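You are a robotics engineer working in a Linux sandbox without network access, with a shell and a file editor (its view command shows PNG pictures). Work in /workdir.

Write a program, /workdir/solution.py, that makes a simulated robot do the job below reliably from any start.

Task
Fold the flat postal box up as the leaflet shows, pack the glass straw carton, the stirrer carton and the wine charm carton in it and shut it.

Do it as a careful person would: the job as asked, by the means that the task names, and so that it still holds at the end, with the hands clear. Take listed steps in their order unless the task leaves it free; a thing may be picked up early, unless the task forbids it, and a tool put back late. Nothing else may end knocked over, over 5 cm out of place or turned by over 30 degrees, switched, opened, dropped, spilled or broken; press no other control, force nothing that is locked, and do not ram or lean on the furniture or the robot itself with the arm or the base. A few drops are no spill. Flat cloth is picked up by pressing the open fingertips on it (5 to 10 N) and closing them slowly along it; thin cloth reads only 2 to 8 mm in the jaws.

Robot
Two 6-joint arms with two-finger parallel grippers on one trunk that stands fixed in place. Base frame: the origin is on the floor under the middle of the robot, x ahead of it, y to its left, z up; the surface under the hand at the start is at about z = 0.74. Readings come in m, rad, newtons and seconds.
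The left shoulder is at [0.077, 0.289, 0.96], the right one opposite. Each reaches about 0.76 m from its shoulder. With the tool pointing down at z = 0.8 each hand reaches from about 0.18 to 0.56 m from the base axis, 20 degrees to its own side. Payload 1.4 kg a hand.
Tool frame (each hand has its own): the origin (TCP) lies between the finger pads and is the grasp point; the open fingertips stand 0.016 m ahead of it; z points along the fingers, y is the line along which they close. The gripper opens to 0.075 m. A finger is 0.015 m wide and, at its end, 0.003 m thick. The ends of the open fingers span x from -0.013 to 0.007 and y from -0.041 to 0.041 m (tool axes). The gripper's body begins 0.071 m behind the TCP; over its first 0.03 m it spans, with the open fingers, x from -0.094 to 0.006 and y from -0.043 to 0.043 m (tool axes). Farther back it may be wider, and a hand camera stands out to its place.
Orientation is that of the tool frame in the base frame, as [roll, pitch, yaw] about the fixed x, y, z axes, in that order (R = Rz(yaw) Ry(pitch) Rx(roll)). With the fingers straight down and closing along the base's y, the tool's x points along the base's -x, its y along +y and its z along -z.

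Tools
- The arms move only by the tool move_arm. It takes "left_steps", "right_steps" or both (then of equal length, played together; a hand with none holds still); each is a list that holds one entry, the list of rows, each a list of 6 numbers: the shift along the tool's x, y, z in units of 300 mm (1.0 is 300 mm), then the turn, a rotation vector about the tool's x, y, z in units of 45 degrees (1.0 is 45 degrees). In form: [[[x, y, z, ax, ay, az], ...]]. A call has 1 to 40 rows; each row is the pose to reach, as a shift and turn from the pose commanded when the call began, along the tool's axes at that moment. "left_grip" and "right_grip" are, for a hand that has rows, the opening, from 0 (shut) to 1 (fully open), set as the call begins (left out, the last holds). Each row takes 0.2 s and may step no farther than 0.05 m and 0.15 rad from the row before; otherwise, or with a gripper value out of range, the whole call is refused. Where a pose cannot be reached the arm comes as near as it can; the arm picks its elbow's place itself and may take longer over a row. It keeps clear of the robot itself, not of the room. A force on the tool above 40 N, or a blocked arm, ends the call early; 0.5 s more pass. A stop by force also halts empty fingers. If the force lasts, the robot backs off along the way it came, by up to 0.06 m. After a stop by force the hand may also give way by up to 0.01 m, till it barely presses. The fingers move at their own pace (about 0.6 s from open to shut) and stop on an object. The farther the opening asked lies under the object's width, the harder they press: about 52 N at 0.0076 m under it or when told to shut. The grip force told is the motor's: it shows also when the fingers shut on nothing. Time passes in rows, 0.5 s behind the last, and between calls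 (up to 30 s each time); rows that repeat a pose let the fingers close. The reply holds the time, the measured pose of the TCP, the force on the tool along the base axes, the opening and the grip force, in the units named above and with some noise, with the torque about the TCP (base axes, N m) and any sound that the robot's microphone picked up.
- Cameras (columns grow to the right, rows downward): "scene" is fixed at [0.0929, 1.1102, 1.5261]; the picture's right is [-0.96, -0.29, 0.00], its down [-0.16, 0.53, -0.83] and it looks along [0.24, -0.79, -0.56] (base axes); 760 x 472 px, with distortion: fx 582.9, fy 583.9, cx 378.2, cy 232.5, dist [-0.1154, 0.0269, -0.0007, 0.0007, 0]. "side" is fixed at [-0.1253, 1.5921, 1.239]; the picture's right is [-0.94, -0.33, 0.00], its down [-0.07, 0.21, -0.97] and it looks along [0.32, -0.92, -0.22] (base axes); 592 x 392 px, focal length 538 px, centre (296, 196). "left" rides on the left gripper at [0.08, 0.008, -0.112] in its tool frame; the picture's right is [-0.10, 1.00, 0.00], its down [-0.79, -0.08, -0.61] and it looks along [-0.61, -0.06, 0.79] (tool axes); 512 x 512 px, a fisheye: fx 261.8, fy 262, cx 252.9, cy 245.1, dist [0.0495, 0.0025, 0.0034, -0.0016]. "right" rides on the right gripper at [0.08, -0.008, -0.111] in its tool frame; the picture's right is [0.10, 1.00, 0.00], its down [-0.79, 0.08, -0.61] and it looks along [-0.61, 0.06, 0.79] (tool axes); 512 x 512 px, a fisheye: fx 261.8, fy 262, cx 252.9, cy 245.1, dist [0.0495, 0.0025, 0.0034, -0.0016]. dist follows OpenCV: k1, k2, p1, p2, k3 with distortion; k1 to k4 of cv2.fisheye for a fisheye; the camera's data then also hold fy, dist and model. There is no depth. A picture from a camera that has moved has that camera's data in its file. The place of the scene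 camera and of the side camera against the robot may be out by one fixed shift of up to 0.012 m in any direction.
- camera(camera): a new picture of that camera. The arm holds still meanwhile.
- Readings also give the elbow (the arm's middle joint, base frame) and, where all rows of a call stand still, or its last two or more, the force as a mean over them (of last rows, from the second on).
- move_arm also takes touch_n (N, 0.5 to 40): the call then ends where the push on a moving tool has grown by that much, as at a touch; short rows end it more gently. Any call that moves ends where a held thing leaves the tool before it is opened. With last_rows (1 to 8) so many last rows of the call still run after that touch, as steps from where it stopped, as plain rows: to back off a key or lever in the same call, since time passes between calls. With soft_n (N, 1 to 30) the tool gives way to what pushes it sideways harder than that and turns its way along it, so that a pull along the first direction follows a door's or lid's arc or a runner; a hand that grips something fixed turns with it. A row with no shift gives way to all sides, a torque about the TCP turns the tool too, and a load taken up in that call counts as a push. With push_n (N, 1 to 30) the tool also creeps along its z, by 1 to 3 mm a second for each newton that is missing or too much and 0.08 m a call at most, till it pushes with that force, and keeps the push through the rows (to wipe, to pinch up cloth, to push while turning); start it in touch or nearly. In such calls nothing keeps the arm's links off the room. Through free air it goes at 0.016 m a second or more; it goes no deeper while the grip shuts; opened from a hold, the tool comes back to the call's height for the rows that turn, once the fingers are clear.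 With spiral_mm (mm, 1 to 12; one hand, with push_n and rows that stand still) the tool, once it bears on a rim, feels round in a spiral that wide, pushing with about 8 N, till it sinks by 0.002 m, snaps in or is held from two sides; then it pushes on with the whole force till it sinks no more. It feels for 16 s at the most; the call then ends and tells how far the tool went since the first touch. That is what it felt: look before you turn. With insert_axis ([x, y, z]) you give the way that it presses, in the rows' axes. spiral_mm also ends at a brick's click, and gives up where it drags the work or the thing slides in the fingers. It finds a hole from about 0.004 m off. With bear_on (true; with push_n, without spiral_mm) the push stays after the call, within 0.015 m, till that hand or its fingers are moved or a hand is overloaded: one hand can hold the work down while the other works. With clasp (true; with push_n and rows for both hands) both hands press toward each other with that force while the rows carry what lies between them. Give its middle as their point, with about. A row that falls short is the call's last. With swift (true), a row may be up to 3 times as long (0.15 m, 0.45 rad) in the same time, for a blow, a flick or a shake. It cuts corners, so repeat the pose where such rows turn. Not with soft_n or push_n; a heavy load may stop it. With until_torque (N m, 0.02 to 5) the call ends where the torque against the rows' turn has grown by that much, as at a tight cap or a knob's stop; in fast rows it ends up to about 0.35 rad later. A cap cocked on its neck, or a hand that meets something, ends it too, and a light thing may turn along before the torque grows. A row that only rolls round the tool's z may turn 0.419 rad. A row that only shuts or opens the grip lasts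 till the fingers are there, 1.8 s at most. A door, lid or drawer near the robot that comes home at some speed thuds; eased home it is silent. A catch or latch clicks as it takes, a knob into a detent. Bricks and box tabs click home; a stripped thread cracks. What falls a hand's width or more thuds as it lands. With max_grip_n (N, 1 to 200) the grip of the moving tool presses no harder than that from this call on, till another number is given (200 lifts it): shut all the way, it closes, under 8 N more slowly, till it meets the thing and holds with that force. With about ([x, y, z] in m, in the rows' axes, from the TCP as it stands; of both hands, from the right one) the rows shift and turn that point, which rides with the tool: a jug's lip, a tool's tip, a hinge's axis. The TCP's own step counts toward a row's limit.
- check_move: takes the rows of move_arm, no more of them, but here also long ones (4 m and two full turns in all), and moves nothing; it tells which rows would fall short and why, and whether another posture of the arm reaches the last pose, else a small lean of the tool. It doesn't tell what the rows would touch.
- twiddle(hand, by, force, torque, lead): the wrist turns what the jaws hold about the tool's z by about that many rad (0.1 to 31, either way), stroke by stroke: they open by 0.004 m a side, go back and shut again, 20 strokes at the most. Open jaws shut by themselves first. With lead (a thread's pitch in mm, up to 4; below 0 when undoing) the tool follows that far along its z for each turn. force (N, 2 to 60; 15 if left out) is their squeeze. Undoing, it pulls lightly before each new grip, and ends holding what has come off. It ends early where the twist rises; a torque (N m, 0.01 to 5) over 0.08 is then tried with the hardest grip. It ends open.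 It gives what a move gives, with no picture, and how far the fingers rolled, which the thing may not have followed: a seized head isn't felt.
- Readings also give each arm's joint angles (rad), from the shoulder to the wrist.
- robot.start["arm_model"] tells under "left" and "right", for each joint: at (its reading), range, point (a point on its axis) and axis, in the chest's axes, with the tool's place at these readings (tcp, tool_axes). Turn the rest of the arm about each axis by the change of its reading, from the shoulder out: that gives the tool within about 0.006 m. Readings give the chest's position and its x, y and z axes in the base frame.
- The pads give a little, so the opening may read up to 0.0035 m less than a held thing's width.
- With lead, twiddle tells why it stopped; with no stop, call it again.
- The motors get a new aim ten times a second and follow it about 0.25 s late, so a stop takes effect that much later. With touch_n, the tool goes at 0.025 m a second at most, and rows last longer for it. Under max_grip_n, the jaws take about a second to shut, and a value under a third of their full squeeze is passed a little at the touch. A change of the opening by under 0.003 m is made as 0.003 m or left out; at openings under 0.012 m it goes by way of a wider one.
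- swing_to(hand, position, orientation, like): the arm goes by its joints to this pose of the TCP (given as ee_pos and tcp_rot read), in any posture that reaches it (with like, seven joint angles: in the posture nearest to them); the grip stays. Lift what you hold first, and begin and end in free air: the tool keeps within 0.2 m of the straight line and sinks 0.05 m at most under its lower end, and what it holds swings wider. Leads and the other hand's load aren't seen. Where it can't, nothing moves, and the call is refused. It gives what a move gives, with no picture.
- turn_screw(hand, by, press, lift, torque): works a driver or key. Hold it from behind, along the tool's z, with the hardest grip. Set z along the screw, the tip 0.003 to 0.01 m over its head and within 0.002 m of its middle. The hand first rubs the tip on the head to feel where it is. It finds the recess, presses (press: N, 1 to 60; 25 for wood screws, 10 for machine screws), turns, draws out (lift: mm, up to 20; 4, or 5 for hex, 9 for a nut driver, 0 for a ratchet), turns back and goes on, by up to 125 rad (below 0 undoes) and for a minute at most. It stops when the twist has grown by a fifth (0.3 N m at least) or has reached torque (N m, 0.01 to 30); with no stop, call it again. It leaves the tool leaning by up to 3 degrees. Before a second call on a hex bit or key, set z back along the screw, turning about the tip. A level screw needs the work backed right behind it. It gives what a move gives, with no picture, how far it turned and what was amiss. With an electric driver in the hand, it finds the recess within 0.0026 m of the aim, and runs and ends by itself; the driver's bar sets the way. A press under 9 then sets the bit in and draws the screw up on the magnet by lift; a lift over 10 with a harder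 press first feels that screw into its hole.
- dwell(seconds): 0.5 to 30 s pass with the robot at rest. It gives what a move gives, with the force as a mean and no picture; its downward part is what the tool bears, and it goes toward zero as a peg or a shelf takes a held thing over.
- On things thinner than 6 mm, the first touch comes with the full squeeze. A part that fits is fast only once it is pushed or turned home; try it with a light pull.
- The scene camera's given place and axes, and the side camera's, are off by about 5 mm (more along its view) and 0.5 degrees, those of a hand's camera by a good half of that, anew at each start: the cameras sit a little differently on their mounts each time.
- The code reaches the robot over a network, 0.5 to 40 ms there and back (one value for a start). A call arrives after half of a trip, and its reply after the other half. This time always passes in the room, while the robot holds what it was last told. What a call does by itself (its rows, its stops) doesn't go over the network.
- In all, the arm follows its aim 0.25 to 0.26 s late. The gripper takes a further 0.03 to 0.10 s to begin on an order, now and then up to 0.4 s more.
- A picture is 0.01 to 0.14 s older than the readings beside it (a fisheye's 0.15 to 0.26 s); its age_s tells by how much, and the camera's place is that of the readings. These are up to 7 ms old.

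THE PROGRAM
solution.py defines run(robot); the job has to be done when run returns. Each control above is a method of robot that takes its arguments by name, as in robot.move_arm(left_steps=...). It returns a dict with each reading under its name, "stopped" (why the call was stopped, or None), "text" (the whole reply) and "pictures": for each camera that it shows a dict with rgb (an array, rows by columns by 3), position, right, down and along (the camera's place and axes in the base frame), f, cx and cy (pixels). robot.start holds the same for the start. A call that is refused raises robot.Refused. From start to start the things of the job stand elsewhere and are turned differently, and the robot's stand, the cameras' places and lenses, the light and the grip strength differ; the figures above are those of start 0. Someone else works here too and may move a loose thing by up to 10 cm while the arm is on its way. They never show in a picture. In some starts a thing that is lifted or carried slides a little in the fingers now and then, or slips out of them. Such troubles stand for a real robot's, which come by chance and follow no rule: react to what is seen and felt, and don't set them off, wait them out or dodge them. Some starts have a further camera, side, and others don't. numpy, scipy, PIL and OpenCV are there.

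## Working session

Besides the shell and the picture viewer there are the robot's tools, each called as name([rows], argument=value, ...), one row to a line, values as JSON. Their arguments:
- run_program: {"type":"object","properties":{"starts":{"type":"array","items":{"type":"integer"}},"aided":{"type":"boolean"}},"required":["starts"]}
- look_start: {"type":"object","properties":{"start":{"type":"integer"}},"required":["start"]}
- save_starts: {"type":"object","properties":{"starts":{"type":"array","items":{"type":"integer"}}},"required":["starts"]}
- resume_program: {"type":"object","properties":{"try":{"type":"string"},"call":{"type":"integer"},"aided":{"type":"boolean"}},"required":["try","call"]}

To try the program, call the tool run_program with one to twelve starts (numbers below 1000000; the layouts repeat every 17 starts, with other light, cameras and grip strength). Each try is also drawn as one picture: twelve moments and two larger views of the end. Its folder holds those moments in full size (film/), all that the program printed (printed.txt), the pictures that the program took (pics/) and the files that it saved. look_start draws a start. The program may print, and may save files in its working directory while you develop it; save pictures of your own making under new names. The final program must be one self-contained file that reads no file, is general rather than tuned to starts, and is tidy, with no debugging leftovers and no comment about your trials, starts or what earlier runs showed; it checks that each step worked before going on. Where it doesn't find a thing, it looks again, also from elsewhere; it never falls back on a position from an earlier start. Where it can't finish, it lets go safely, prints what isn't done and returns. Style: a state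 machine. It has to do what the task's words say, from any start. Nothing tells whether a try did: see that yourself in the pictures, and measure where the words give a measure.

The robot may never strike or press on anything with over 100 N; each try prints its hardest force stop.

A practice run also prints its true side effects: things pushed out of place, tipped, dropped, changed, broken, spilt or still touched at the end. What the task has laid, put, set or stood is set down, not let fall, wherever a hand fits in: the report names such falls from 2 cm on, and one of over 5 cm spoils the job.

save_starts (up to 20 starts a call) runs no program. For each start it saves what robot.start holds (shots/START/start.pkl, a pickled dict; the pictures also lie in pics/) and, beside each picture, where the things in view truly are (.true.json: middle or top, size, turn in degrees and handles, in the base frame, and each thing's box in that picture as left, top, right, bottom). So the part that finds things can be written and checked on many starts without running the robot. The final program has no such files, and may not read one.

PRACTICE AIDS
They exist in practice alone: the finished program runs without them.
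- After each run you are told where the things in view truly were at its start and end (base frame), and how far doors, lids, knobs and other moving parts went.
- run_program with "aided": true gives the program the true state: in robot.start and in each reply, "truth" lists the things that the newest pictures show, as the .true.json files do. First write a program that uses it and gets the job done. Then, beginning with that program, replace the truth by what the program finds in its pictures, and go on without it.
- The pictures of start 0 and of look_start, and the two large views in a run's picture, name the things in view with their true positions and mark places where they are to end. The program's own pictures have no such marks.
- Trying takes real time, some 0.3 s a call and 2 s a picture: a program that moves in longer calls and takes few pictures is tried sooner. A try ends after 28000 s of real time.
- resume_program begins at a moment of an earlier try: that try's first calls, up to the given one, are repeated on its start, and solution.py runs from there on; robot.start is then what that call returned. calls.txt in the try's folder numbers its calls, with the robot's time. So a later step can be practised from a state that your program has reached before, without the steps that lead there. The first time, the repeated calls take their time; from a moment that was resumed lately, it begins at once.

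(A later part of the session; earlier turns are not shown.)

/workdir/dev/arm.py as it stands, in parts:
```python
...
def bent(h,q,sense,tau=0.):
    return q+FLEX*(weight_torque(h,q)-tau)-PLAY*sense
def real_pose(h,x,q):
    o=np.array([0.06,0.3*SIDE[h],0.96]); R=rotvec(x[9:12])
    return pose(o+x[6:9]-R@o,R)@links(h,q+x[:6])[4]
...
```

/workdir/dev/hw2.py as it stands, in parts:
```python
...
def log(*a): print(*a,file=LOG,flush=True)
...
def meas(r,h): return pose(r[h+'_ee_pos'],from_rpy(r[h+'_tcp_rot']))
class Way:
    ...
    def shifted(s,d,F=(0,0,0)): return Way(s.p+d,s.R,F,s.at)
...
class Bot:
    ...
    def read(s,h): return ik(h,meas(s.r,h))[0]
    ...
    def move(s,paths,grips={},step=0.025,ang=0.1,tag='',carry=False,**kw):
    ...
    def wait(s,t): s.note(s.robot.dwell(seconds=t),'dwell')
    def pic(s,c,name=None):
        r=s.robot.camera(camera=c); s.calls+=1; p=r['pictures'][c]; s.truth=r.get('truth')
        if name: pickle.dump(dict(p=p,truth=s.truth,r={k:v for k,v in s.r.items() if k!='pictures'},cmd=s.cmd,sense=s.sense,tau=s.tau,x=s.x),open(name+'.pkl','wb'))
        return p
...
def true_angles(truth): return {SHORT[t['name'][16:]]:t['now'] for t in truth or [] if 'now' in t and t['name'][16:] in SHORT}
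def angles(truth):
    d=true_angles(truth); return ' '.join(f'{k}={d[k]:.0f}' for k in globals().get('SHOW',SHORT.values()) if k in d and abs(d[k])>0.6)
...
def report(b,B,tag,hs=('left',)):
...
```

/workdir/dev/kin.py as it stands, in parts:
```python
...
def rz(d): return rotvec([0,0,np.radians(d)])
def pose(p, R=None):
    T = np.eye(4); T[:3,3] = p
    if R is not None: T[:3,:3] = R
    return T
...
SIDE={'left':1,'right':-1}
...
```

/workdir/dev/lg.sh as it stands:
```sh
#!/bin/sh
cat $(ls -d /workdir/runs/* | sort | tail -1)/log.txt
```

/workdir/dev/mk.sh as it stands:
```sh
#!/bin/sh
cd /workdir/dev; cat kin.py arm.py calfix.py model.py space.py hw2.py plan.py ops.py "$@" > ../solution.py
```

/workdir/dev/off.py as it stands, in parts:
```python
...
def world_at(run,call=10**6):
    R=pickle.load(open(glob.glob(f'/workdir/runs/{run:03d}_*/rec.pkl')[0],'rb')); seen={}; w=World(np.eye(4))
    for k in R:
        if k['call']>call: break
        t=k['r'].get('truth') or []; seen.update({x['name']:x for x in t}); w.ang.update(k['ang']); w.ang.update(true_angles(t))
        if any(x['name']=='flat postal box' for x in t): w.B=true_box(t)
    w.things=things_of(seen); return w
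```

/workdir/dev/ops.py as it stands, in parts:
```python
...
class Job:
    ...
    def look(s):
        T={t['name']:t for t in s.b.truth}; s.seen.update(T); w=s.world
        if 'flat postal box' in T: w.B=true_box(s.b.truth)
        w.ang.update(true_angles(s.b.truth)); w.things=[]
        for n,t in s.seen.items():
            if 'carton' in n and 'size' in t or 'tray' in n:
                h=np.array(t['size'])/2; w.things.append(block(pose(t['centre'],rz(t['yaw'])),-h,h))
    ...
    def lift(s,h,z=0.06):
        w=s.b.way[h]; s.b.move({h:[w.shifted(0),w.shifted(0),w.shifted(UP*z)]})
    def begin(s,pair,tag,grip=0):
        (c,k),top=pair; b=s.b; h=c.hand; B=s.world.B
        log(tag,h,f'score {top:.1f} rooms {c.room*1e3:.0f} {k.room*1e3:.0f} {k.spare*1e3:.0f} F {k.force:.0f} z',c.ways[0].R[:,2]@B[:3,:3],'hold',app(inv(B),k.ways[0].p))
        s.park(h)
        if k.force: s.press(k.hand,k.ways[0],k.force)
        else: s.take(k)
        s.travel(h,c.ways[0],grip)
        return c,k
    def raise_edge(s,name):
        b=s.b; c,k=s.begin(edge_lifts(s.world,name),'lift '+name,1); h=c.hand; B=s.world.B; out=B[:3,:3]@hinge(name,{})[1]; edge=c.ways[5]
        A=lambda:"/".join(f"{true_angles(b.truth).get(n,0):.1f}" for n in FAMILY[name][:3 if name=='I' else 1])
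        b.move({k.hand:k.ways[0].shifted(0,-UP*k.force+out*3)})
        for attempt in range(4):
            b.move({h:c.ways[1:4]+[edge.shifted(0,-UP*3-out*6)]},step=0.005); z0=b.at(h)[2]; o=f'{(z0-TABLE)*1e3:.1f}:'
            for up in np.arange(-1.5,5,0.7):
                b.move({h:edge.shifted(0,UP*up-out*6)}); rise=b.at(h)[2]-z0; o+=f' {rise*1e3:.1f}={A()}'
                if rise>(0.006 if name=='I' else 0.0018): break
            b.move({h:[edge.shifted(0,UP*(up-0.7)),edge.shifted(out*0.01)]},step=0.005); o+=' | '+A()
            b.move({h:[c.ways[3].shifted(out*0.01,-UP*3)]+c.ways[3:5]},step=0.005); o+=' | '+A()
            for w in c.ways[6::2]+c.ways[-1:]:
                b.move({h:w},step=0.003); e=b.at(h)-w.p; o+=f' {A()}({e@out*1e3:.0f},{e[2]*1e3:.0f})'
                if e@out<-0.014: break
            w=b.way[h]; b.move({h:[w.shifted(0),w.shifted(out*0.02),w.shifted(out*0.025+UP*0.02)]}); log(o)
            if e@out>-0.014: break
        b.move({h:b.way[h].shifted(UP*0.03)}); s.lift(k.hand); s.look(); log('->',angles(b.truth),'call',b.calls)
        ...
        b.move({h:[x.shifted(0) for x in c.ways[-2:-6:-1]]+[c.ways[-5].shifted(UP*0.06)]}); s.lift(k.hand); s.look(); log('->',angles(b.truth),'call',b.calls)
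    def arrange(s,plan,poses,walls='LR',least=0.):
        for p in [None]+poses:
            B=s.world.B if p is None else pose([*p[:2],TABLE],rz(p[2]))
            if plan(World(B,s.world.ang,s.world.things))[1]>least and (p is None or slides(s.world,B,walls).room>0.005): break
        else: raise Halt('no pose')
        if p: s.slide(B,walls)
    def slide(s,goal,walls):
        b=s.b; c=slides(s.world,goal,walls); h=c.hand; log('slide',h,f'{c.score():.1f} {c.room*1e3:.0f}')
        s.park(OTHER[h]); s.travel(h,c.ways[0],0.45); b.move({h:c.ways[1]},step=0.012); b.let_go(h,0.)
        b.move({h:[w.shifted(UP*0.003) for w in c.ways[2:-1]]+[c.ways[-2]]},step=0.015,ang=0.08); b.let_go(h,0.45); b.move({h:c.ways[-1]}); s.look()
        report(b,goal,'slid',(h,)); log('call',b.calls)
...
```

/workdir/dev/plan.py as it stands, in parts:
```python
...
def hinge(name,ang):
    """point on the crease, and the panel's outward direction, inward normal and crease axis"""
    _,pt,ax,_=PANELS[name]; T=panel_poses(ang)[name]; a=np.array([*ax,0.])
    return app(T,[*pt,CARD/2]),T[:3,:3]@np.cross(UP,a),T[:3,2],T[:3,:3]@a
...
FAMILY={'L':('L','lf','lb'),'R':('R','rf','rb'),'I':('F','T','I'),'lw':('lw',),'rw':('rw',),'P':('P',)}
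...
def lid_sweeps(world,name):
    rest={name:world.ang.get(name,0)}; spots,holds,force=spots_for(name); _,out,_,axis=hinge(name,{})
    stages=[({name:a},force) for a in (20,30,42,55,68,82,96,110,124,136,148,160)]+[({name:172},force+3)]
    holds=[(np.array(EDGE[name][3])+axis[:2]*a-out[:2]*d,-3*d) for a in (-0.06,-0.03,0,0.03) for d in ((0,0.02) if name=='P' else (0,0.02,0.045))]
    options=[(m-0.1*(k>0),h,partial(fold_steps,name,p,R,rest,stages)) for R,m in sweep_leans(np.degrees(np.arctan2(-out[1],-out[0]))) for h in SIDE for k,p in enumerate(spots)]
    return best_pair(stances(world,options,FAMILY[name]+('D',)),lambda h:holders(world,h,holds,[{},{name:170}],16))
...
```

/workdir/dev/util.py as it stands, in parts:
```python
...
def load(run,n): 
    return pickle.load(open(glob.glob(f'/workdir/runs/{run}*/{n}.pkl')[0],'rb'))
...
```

```bash
cd /workdir/dev; python3 - <<'E'
s=open('ops.py').read()
s=s.replace("    def arrange(","""    def crease(s,name):
        b=s.b; c,k=s.begin(lid_sweeps(s.world,name),name); h=c.hand; B=s.world.B; o=''
        b.move({h:c.ways[1:3]},step=0.008)
        for w in c.ways[3:]: b.move({h:w},step=0.008); o+=f' {true_angles(b.truth).get(name,0):.0f}'
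        log(o); b.wait(8); report(b,B,'held',SIDE)
        b.move({h:[x.shifted(0) for x in c.ways[-1:-9:-1]]+[c.ways[-8].shifted(UP*0.06)]}); s.lift(k.hand); s.look(); log('->',angles(b.truth),'call',b.calls)
    def arrange(""")
s=s.replace("for n in FAMILY[name][:3 if name=='I' else 1])","for n in FAMILY[name][:3 if name=='I' else 1])")
open('ops.py','w').write(s)
E
cat > e1.py <<'E'
START='0'; RESUME=(41,271); SHOW=('T','L','R','lb','rb','B','D','lw','rw','P')
def experiment(b):
    j=Job(b); j.look(); w=j.world; w.ang['rf']=90
    j.slide(pose([0.46,0.10,TABLE],rz(110)),'LR')
    j.raise_edge('P'); j.crease('P')
    j.slide(pose([0.52,0.14,TABLE],rz(160)),'LR')
    for n in ('lw','rw'): j.raise_edge(n); j.crease(n)
    b.pic('scene','a')
E
./mk.sh e1.py
```

```text
(no output)
```

resume_program(try="041_start0", call=271, aided=true)

```text
start 0: the program ran to its end; ended at 854 s after 177 calls; force stops 0; side effects: none; picture: runs/044_start0/film.png
truly, at the start (base frame, m): flat postal box middle [0.393, 0.166, 0.741], turned -92.0 degrees; glass straw carton middle [0.25, -0.158, 0.753], turned 71.0 degrees; flat postal box inside top [0.395, 0.166, 0.743], turned -92.0 degrees; stirrer carton middle [0.319, -0.185, 0.753], turned 68.0 degrees; wine charm carton middle [0.387, -0.213, 0.754], turned 65.0 degrees; white order tray middle [0.319, -0.185, 0.746], turned 68.0 degrees; flat postal box front wall middle [0.29, 0.169, 0.741], turned to -0.0 degrees (shut 90.0, open 0.0); flat postal box wall top middle [0.26, 0.17, 0.741], turned to -0.0 degrees (shut 90.0, open 0.0); flat postal box right front ear middle [0.287, 0.041, 0.741], turned to -0.0 degrees (shut 90.0, open 0.0); flat postal box inner wall middle [0.231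, 0.171, 0.741], turned to 0.0 degrees (shut 90.0, open 0.0); flat postal box right side middle [0.39, 0.038, 0.741], turned to 0.0 degrees (shut 90.0, open 0.0); flat postal box left front ear middle [0.295, 0.297, 0.741], turned to -0.0 degrees (shut 90.0, open 0.0); flat postal box back wall middle [0.497, 0.162, 0.741], turned to -0.0 degrees (shut 90.0, open 0.0); flat postal box left side middle [0.397, 0.294, 0.741], turned to 0.0 degrees (shut 90.0, open 0.0); flat postal box right back ear middle [0.492, 0.035, 0.741], turned to 0.0 degrees (shut 90.0, open 0.0); flat postal box left back ear middle [0.5, 0.29, 0.741], turned to 0.0 degrees (shut 90.0, open 0.0)
truly, at the end (base frame, m): flat postal box middle [0.522, 0.143, 0.742], turned 70.0 degrees; glass straw carton middle [0.25, -0.158, 0.753], turned 71.0 degrees; flat postal box inside top [0.52, 0.144, 0.743], turned 70.0 degrees; stirrer carton middle [0.319, -0.185, 0.753], turned 68.0 degrees; wine charm carton middle [0.387, -0.213, 0.754], turned 65.0 degrees; flat postal box lid flap middle [0.271, 0.237, 0.763], turned to 102.8 degrees (shut 90.0, open 0.0); flat postal box lid middle [0.333, 0.213, 0.741], turned to 0.0 degrees (shut 90.0, open 0.0); flat postal box right lid wing middle [0.369, 0.318, 0.756], turned to 46.9 degrees (shut 90.0, open 0.0); flat postal box left lid wing middle [0.289, 0.105, 0.742], turned to 0.2 degrees (shut 90.0, open 0.0); flat postal box back wall middle [0.425, 0.179, 0.742], turned to -0.0 degrees (shut 90.0, open 0.0); flat postal box left back ear middle [0.422, 0.102, 0.769], turned to 78.7 degrees (shut 90.0, open 0.0); flat postal box right back ear middle [0.472, 0.24, 0.769], turned to 76.3 degrees (shut 90.0, open 0.0); flat postal box right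 side middle [0.557, 0.239, 0.768], turned to 88.8 degrees (shut 90.0, open 0.0); flat postal box left side middle [0.486, 0.047, 0.768], turned to 88.8 degrees (shut 90.0, open 0.0); flat postal box inner wall middle [0.587, 0.119, 0.77], turned to 98.9 degrees (shut 90.0, open 0.0); flat postal box wall top middle [0.591, 0.117, 0.795], turned to 80.2 degrees (shut 90.0, open 0.0)
truly, parts that move: flat postal box front wall turns from 90 (shut) to 0 (open) degrees: -0 at the start, -0 to 89.5 on the way, 89.5 at the end; flat postal box wall top turns from 90 (shut) to 0 (open) degrees: -0 at the start, -0 to 80.7 on the way, 80.2 at the end; flat postal box right front ear turns from 90 (shut) to 0 (open) degrees: -0 at the start, -0 to -0 on the way, -0 at the end; flat postal box inner wall turns from 90 (shut) to 0 (open) degrees: 0 at the start, 0 to 98.9 on the way, 98.9 at the end; flat postal box right side turns from 90 (shut) to 0 (open) degrees: 0 at the start, 0 to 88.9 on the way, 88.8 at the end; flat postal box left front ear turns from 90 (shut) to 0 (open) degrees: -0 at the start, -0 to 89.6 on the way, 89.6 at the end; flat postal box back wall turns from 90 (shut) to 0 (open) degrees: -0 at the start, -0.1 to 0.2 on the way, -0 at the end; flat postal box left side turns from 90 (shut) to 0 (open) degrees: 0 at the start, 0 to 89 on the way, 88.8 at the end
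```

```bash
cd /workdir/dev; ./lg.sh
```

```text
slide left 1.0 29
slid t=551 | l (3 105 80) e(3 2 -8) F(1 1 4) g34 | box 2 2 1 0 0 T=81 L=89 R=89 lb=79 rb=76
call 278
lift P left score 0.9 rooms 46 34 21 F 13 z [-0.0698 -0.     -0.9976] hold [0.18  0.045 0.001]
-0.3: 0.1=0.2 0.0=0.2 0.2=0.3 0.1=0.3 0.2=0.4 0.8=1.2 0.7=1.2 0.9=1.3 1.8=2.5 | 1.3 | 1.3 2.3(2,-2) 9.6(2,-0) 15.2(-3,-1) 25.3(-3,-1) 38.7(-4,-1) 38.7(-4,-1)
-> L=89 R=89 lb=79 rb=76 P=16 call 305
P left score 1.9 rooms 53 20 49 F 14 z [-0.5299 -0.     -0.848 ] hold [0.175 0.06  0.001]
 29 40 54 69 79 96 111 125 140 152 164 172
held t=630 | l (246 -1 6) e(5 -1 -3) F(-2 1 -6) g0 | r (180 59 8) e(5 -1 7) F(-2 2 -13) g0 | box -1 1 2 -1 0 L=89 R=89 lb=79 rb=76 P=172
-> L=89 R=89 lb=79 rb=76 P=103 call 326
slide left 0.8 27
slid t=656 | l (23 104 73) e(2 1 -10) F(3 -1 5) g34 | box -1 -1 1 0 0 T=81 L=89 R=89 lb=79 rb=76
call 333
lift lw right score 1.7 rooms 22 38 27 F 19 z [ 0.     -0.0698 -0.9976] hold [ 0.2   -0.02   0.001]
1.5: 1.1=2.7 1.0=2.8 1.2=3.0 3.0=4.0 | 0.0 | 0.0 0.1(-40,18)
1.9: 1.8=2.7 7.2=1.5 | 0.0 | 0.0 0.0(-40,16)
1.5: 2.0=3.1 | 1.4 | 2.6 8.1(3,3) 0.1(-24,15)
1.5: -0.2=0.9 0.2=1.6 0.2=1.6 0.3=1.8 2.0=3.9 | 1.4 | 6.4 11.7(3,7) 1.8(3,2) 0.1(-39,21)
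-> T=80 L=89 R=89 lb=79 rb=76 P=103 call 376
lw right score 1.6 rooms 25 28 37 F 16 z [ 0.3346 -0.5795 -0.7431] hold [ 0.158 -0.02   0.001]
 0 0 0 0 0 0 0 0 0 0 0 0 0
held t=769 | l (159 -22 1) e(1 -2 -0) F(-1 0 -17) g0 | r (202 70 8) e(2 5 -4) F(-0 -2 -7) g0 | box -0 0 2 0 0 T=80 L=89 R=89 lb=79 rb=76 P=103
-> T=80 L=89 R=89 lb=79 rb=76 P=103 call 398
lift rw left score 1.4 rooms 45 26 18 F 17 z [ 0.      0.0698 -0.9976] hold [0.218 0.02  0.001]
-1.0: -0.1=0.3 0.1=0.3 0.0=0.3 0.1=0.3 0.2=0.3 0.2=0.3 0.2=0.3 0.4=0.3 0.7=0.7 0.8=0.9 | 0.9 | 0.9 0.9(0,-3) 4.0(1,-5) 8.6(1,-7) 14.3(2,-9) 28.0(4,-8) 28.0(4,-8)
-> T=80 L=89 R=89 lb=79 rb=76 rw=9 P=103 call 425
rw left score 2.2 rooms 33 26 32 F 16 z [ 0.      0.5299 -0.848 ] hold [0.218 0.    0.001]
 9 18 24 33 43 54 74 74 76 79 80 81 81
held t=848 | l (213 -99 -0) e(-5 -34 -8) F(2 8 -4) g0 | r (219 -3 8) e(1 -3 7) F(-0 1 -16) g0 | box -0 -1 2 0 0 T=80 L=89 R=89 lb=79 rb=76 rw=82 P=103
-> T=80 L=89 R=89 lb=79 rb=76 rw=47 P=103 call 447
calls 448
```

```bash
cd /workdir/dev; cat > t7.py <<'E'
from off import *
import sys
run,a,b_,h,name=int(sys.argv[1]),int(sys.argv[2]),int(sys.argv[3]),sys.argv[4],sys.argv[5]
R=pickle.load(open(sorted(glob.glob(f'/workdir/runs/{run:03d}_*/rec.pkl'))[0],'rb')); B=world_at(run,a).B
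_,out,_,ax=hinge(name,{}); out=B[:3,:3]@out; ax=B[:3,:3]@ax; M=np.array([out,ax,UP]); c=app(B,hinge(name,{})[0]); c[2]=TABLE
x=np.array(CAL['0',h]); f=lambda v,k=1:' '.join(f'{k*i:5.1f}' for i in v)
for k in R:
    if a<=k['call']<=b_:
        r=k['r']; q=ik(h,meas(r,h))[0]; T=real_pose(h,x,bent(h,q,k['sense'][h],k['tau'][h])); w=Way(**k['way'][h]); A=true_angles(r['truth'])
        tau=STIFF*(ik(h,k['cmd'][h])[0]-q); Jp=jac(h,q)[:3]+np.cross(jac(h,q)[3:].T,T[:3,:3]@w.at).T; wt=1/(STIFF*DRAG)
        F=np.linalg.lstsq(Jp.T*wt[:,None],tau*wt,rcond=None)[0]
        print(k['call'],'aim',f((M@(w.p-c))[[0,2]],1e3),'at',f(M@(app(T,w.at)-c),1e3),'Fw',f((M@w.F)[[0,2]]),'Fm',f(M@F),'rd',f(-M@r[h+'_contact_force']),'tilt',f([np.degrees(np.arcsin(-T[:3,2]@out))]),f'{A.get(name,np.nan):.1f}')
E
python3 t7.py 44 338 375 right lw
```

```text
338 aim  59.0  40.0 at  59.0 202.5  37.4 Fw   0.0   0.0 Fm  -1.0  -0.1  -0.0 rd  -9.5  -0.3  -2.2 tilt   4.0 0.4
339 aim  59.0  40.0 at  58.9 202.6  37.6 Fw   0.0   0.0 Fm  -1.1  -0.1  -0.2 rd  -6.9   0.5  -1.3 tilt   4.0 0.4
340 aim  45.0   0.0 at  46.9 205.0   1.5 Fw  -6.0  -3.0 Fm  -6.8  -0.1  -2.8 rd -10.5   0.7   2.0 tilt   3.3 1.4
341 aim  45.0   0.0 at  46.9 204.9   2.6 Fw  -6.0  -1.5 Fm  -6.9  -0.1  -1.3 rd   3.1   0.3   3.5 tilt   3.3 2.7
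342 aim  45.0   0.0 at  47.1 204.7   2.5 Fw  -6.0  -0.8 Fm  -6.8  -0.0  -0.4 rd  -6.2   0.8   1.8 tilt   3.2 2.8
343 aim  45.0   0.0 at  47.1 204.5   2.8 Fw  -6.0  -0.1 Fm  -6.8   0.0   0.3 rd  -1.5   1.8   1.9 tilt   3.2 3.0
344 aim  45.0   0.0 at  47.1 204.5   4.6 Fw  -6.0   0.6 Fm  -7.3  -0.2  -0.1 rd   5.4   2.0   3.7 tilt   3.1 4.0
345 aim  55.0   0.0 at  43.4 203.4   3.6 Fw   0.0   0.0 Fm   2.3  -0.4  -0.0 rd   8.2  -0.9   0.3 tilt   6.4 0.0
346 aim  45.0  -1.0 at  10.0 208.2  10.0 Fw -10.0  -3.0 Fm  -2.0  -0.1  -0.6 rd  -9.3  -0.2  -0.4 tilt  10.2 0.0
347 aim  45.0   2.4 at   4.7 207.1  19.9 Fw -10.0   0.4 Fm   0.3   0.3   3.9 rd   7.6   0.9   3.6 tilt  11.2 0.1
348 aim  70.0  22.4 at  70.4 204.7  18.5 Fw   0.0   0.0 Fm   0.9  -0.7   1.0 rd   6.8   1.2   2.8 tilt   3.6 0.1
349 aim  45.0   0.0 at  46.9 204.7   1.9 Fw  -6.0  -3.0 Fm  -6.2   0.1  -1.2 rd  -9.7  -0.1   0.9 tilt   3.7 0.7
350 aim  45.0   0.0 at  47.2 204.6   3.6 Fw  -6.0  -1.5 Fm  -6.9  -0.1  -0.8 rd  -9.6   0.1   1.7 tilt   3.3 2.7
351 aim  45.0   0.0 at  27.7 202.9   9.1 Fw  -6.0  -0.8 Fm  -2.6   0.3   1.0 rd   6.6   1.2   2.2 tilt   7.0 1.5
352 aim  55.0   0.0 at  39.8 202.9   3.5 Fw   0.0   0.0 Fm   3.4  -0.2   1.4 rd   7.4  -0.3   0.7 tilt   7.2 0.0
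353 aim  45.0  -1.0 at  10.5 206.8   8.0 Fw -10.0  -3.0 Fm  -1.0   0.4   1.5 rd  -7.1  -0.3  -0.8 tilt  10.2 0.0
354 aim  45.0   2.4 at   5.2 206.4  17.9 Fw -10.0   0.4 Fm   0.9   0.6   5.4 rd  -0.3   0.6   2.9 tilt  11.3 0.0
355 aim  70.0  22.4 at  73.0 204.0  15.8 Fw   0.0   0.0 Fm   1.1  -0.2   3.2 rd   9.6   1.1   3.6 tilt   3.3 0.0
356 aim  45.0   0.0 at  47.4 204.8   1.5 Fw  -6.0  -3.0 Fm  -6.1   0.2  -0.8 rd -13.3   0.5  -0.4 tilt   3.6 1.3
357 aim  45.0   0.0 at  47.1 204.3   3.5 Fw  -6.0  -1.5 Fm  -6.6   0.0  -0.3 rd   2.8   1.8   2.1 tilt   3.4 3.1
358 aim  55.0   0.0 at  48.0 203.7   0.8 Fw   0.0   0.0 Fm   1.7  -0.4   1.3 rd  10.8  -0.2   2.2 tilt   5.7 1.4
359 aim  45.0  -1.0 at  48.1 204.9   1.6 Fw -10.0  -3.0 Fm -11.3  -0.2  -3.8 rd  -0.8   0.3   1.7 tilt   2.7 2.6
360 aim  45.0   2.4 at  47.8 205.0   5.8 Fw -10.0   0.4 Fm -10.4   0.0   1.8 rd   5.1   1.7   5.1 tilt   2.7 8.1
361 aim  44.7   7.1 at  20.5 205.6  22.2 Fw -10.3   1.2 Fm  -3.9   0.3   3.4 rd   0.4  -0.9   3.6 tilt   8.4 0.1
362 aim  69.7  27.1 at  70.9 203.2  24.9 Fw   0.0   0.0 Fm   1.0  -0.3   1.9 rd   7.7  -0.4   2.2 tilt   4.0 0.1
363 aim  45.0   0.0 at  47.3 204.0   1.5 Fw  -6.0  -3.0 Fm  -6.7   0.1  -2.2 rd   0.9   1.9   0.7 tilt   3.2 0.8
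364 aim  45.0   0.0 at  47.4 203.8   1.3 Fw  -6.0  -1.5 Fm  -6.7   0.1  -0.2 rd  -2.5   1.8   1.7 tilt   3.2 0.9
365 aim  45.0   0.0 at  47.2 204.1   1.7 Fw  -6.0  -0.8 Fm  -6.7   0.0   0.5 rd  -0.6   1.8   2.1 tilt   3.2 1.6
366 aim  45.0   0.0 at  47.3 203.9   1.7 Fw  -6.0  -0.1 Fm  -6.7   0.1   1.3 rd   0.5   1.1   1.8 tilt   3.2 1.6
367 aim  45.0   0.0 at  47.3 203.7   1.8 Fw  -6.0   0.6 Fm  -6.7   0.1   2.0 rd  -2.6   0.7   2.5 tilt   3.1 1.8
368 aim  45.0   0.0 at  47.2 203.5   3.5 Fw  -6.0   1.3 Fm  -6.8   0.1   2.4 rd   4.4   1.5   3.1 tilt   3.2 3.9
369 aim  55.0   0.0 at  48.8 203.6   0.8 Fw   0.0   0.0 Fm   1.3  -0.4   0.9 rd  10.1   0.0   0.9 tilt   5.6 1.4
370 aim  45.0  -1.0 at  48.2 204.9   4.9 Fw -10.0  -3.0 Fm -11.1  -0.2  -4.0 rd  -2.5   2.2   0.5 tilt   3.2 6.4
371 aim  45.0   2.4 at  47.8 204.0   9.0 Fw -10.0   0.4 Fm -10.4   0.2   1.1 rd   5.3   2.1   5.0 tilt   2.8 11.7
372 aim  44.7   7.1 at  47.8 204.0   9.3 Fw -10.3   1.2 Fm  -9.8   0.5   3.7 rd  -4.3  -0.1   5.0 tilt   2.7 1.8
373 aim  43.7  12.5 at   4.8 204.2  33.6 Fw -10.7   1.1 Fm  -1.0   0.6   3.2 rd   1.7   0.2   1.6 tilt  11.3 0.1
374 aim  68.7  32.5 at  71.6 201.9  28.9 Fw   0.0   0.0 Fm   1.3   0.2   3.2 rd   6.1  -0.3   2.7 tilt   3.7 0.1
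375 aim  68.7  62.5 at  69.7 201.2  58.3 Fw   0.0   0.0 Fm   1.1   0.6   4.8 rd   0.6  -0.4   3.0 tilt   3.8 0.1
```

```bash
cd /workdir/dev; python3 t7.py 44 404 443 left rw | cut -c1-150
```

```text
404 aim  43.9   0.0 at  44.4 -218.8  -1.0 Fw  -6.0  -3.0 Fm  -7.3  -0.1  -1.5 rd  -7.7  -2.8  -2.6 tilt   3.2 0.3
405 aim  43.9   0.0 at  44.4 -219.1  -1.0 Fw  -6.0  -1.5 Fm  -7.3  -0.1   0.1 rd  -4.4   1.3  -1.8 tilt   3.2 0.3
406 aim  43.9   0.0 at  44.6 -219.1  -0.8 Fw  -6.0  -0.8 Fm  -7.3  -0.1   0.8 rd  -3.8   1.1  -0.2 tilt   3.2 0.3
407 aim  43.9   0.0 at  44.3 -219.0  -0.9 Fw  -6.0  -0.1 Fm  -7.2  -0.1   1.1 rd  -4.4   1.5  -1.7 tilt   3.0 0.3
408 aim  43.9   0.0 at  44.3 -219.0  -0.9 Fw  -6.0   0.6 Fm  -7.2  -0.1   1.8 rd  -5.4   1.5   1.3 tilt   3.0 0.3
409 aim  43.9   0.0 at  44.2 -218.7  -0.8 Fw  -6.0   1.3 Fm  -7.0   0.1   1.9 rd  -6.7  -2.9   0.6 tilt   2.9 0.3
410 aim  43.9   0.0 at  44.3 -218.9  -0.7 Fw  -6.0   2.0 Fm  -7.0   0.2   2.4 rd  -5.5  -0.1   1.2 tilt   2.9 0.3
411 aim  43.9   0.0 at  44.4 -218.9  -0.7 Fw  -6.0   2.7 Fm  -7.1   0.1   3.6 rd  -6.2  -0.6   2.3 tilt   2.9 0.3
412 aim  43.9   0.0 at  44.4 -219.0  -0.6 Fw  -6.0   3.4 Fm  -7.1   0.2   4.4 rd  -5.5   0.9   2.1 tilt   2.9 0.3
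413 aim  43.9   0.0 at  44.4 -219.1  -0.3 Fw  -6.0   4.1 Fm  -6.9   0.3   4.3 rd  -4.8   1.5   1.9 tilt   2.9 0.7
414 aim  43.9   0.0 at  44.4 -219.0  -0.2 Fw  -6.0   4.8 Fm  -7.0   0.2   5.5 rd  -4.9   0.1   3.1 tilt   3.0 0.9
415 aim  53.9   0.0 at  57.8 -219.6  -0.7 Fw   0.0   0.0 Fm   0.1   0.4  -2.3 rd   1.8  -1.0   0.5 tilt   2.8 0.9
416 aim  43.9  -1.0 at  44.3 -218.7  -1.4 Fw -10.0  -3.0 Fm -10.8   0.2  -3.2 rd  -8.4   1.9  -7.0 tilt   3.1 0.9
417 aim  43.9   2.4 at  44.2 -218.0  -0.7 Fw -10.0   0.4 Fm -11.4   0.1   4.2 rd  -9.3  -0.8   1.9 tilt   3.0 0.9
418 aim  43.6   7.1 at  44.1 -218.1   2.0 Fw -10.3   1.2 Fm -11.9   0.5   6.7 rd  -9.3  -0.6   5.0 tilt   3.0 4.0
419 aim  42.5  12.5 at  43.7 -218.0   5.8 Fw -10.7   1.1 Fm -12.7   0.3   8.3 rd  -9.8   2.8   4.2 tilt   3.1 8.6
420 aim  40.3  19.2 at  42.8 -217.9  10.2 Fw -10.8  -0.6 Fm -13.7  -0.4   9.9 rd -11.2   1.7   5.2 tilt   3.1 14.3
421 aim  35.3  28.0 at  39.1 -218.0  20.1 Fw -10.3  -3.0 Fm -13.5  -0.4   7.4 rd -12.3  -0.3   1.3 tilt   3.0 28.0
422 aim  35.3  28.0 at  39.1 -218.0  20.1 Fw -10.3  -3.0 Fm -13.5  -0.4   7.4 rd -12.6   0.2   1.4 tilt   3.0 28.0
423 aim  60.3  48.0 at  60.9 -221.4  46.3 Fw   0.0   0.0 Fm  -0.0   0.8   1.8 rd   0.3  -2.4   2.9 tilt   3.0 9.3
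424 aim  60.3  78.0 at  61.7 -220.3  75.4 Fw   0.0   0.0 Fm  -0.4   0.5   2.9 rd   0.2  -2.7   4.9 tilt   3.0 9.3
425 aim  60.3  78.0 at  61.9 -219.9  75.5 Fw   0.0   0.0 Fm  -0.4   0.5   2.5 rd   0.3  -1.3   1.8 tilt   2.9 9.3
426 aim  59.9 230.0 at  59.6 -262.8 229.4 Fw   0.0   0.0 Fm  -0.4  -0.7   4.9 rd   3.0   2.3   3.8 tilt  -0.6 9.3
427 aim  59.9 230.0 at  59.9 -262.5 229.5 Fw   0.0   0.0 Fm  -0.6  -0.9   5.0 rd   1.1   0.3   3.2 tilt  -0.8 9.3
428 aim  59.9 230.0 at  59.8 -262.6 229.8 Fw   0.0   0.0 Fm  -0.5  -0.8   4.7 rd   0.6   0.8   1.8 tilt  -0.8 9.3
429 aim  59.9 230.0 at  60.1 -262.5 231.4 Fw   0.0   0.0 Fm  -0.4  -0.6   3.2 rd   1.6   0.4   2.2 tilt  -0.9 9.3
430 aim  60.4  56.0 at  63.0 -218.7  56.1 Fw   0.0   0.0 Fm   0.5   1.7   0.2 rd   4.3   3.4  -1.5 tilt  31.0 9.3
431 aim  45.4   6.0 at  44.9 -217.5   5.1 Fw  -5.9  -1.0 Fm  -6.5   0.1  -1.1 rd  -9.4  -1.7  -0.7 tilt  32.0 8.9
432 aim  43.5  14.5 at  46.7 -213.5  10.2 Fw  -6.5   0.2 Fm  -7.6  -1.8   3.4 rd -11.3  -3.5   0.9 tilt  30.9 9.0
433 aim  40.4  21.7 at  45.1 -213.5  17.2 Fw  -5.7   1.3 Fm  -7.9  -4.0   8.4 rd -11.7  -3.6   3.1 tilt  30.2 17.6
434 aim  35.1  29.4 at  43.3 -213.7  21.7 Fw  -4.3   1.5 Fm  -7.4  -4.3  10.0 rd -10.2  -2.1   3.0 tilt  29.6 23.6
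435 aim  27.6  36.4 at  39.7 -213.5  28.5 Fw  -3.3   2.3 Fm  -7.3  -4.2  10.7 rd  -9.1  -2.4   3.2 tilt  28.8 33.0
436 aim  18.8  41.5 at  34.4 -213.8  34.7 Fw  -3.7   1.5 Fm  -8.4  -2.3   6.0 rd -10.3  -0.1   1.2 tilt  28.3 43.2
437 aim   9.5  33.6 at  26.7 -221.9  27.2 Fw  -4.0   0.6 Fm  -8.2   1.4   1.9 rd  -4.8   7.7  -3.6 tilt  27.9 53.9
438 aim   1.0  34.7 at  11.3 -218.3  27.0 Fw  -4.0  -0.4 Fm  -6.0   0.2   4.5 rd  -7.9  -1.7  -0.4 tilt  28.5 74.3
439 aim  -7.6  33.5 at   8.7 -215.7  20.7 Fw  -3.8  -1.4 Fm  -7.2  -2.1   6.0 rd  -9.9  -2.8   0.9 tilt  27.8 74.5
440 aim -15.7  30.1 at   6.8 -213.8  16.0 Fw  -3.3  -2.2 Fm  -8.2  -2.7   5.7 rd  -9.7  -2.6   1.4 tilt  26.6 76.1
441 aim -21.7  25.6 at   4.7 -212.8  10.9 Fw  -2.8  -2.9 Fm  -8.7  -3.3   5.8 rd  -8.1   0.4  -1.2 tilt  25.7 78.7
442 aim -26.6  19.8 at   3.4 -212.3   6.4 Fw  -2.1  -3.4 Fm  -9.6  -3.1   1.5 rd  -6.5   3.7  -3.4 tilt  25.0 80.1
443 aim -29.6  14.3 at   2.7 -211.6   1.7 Fw  -1.4  -3.8 Fm  -9.5  -2.6  -0.2 rd  -7.5   1.3  -3.7 tilt  24.7 81.2
```

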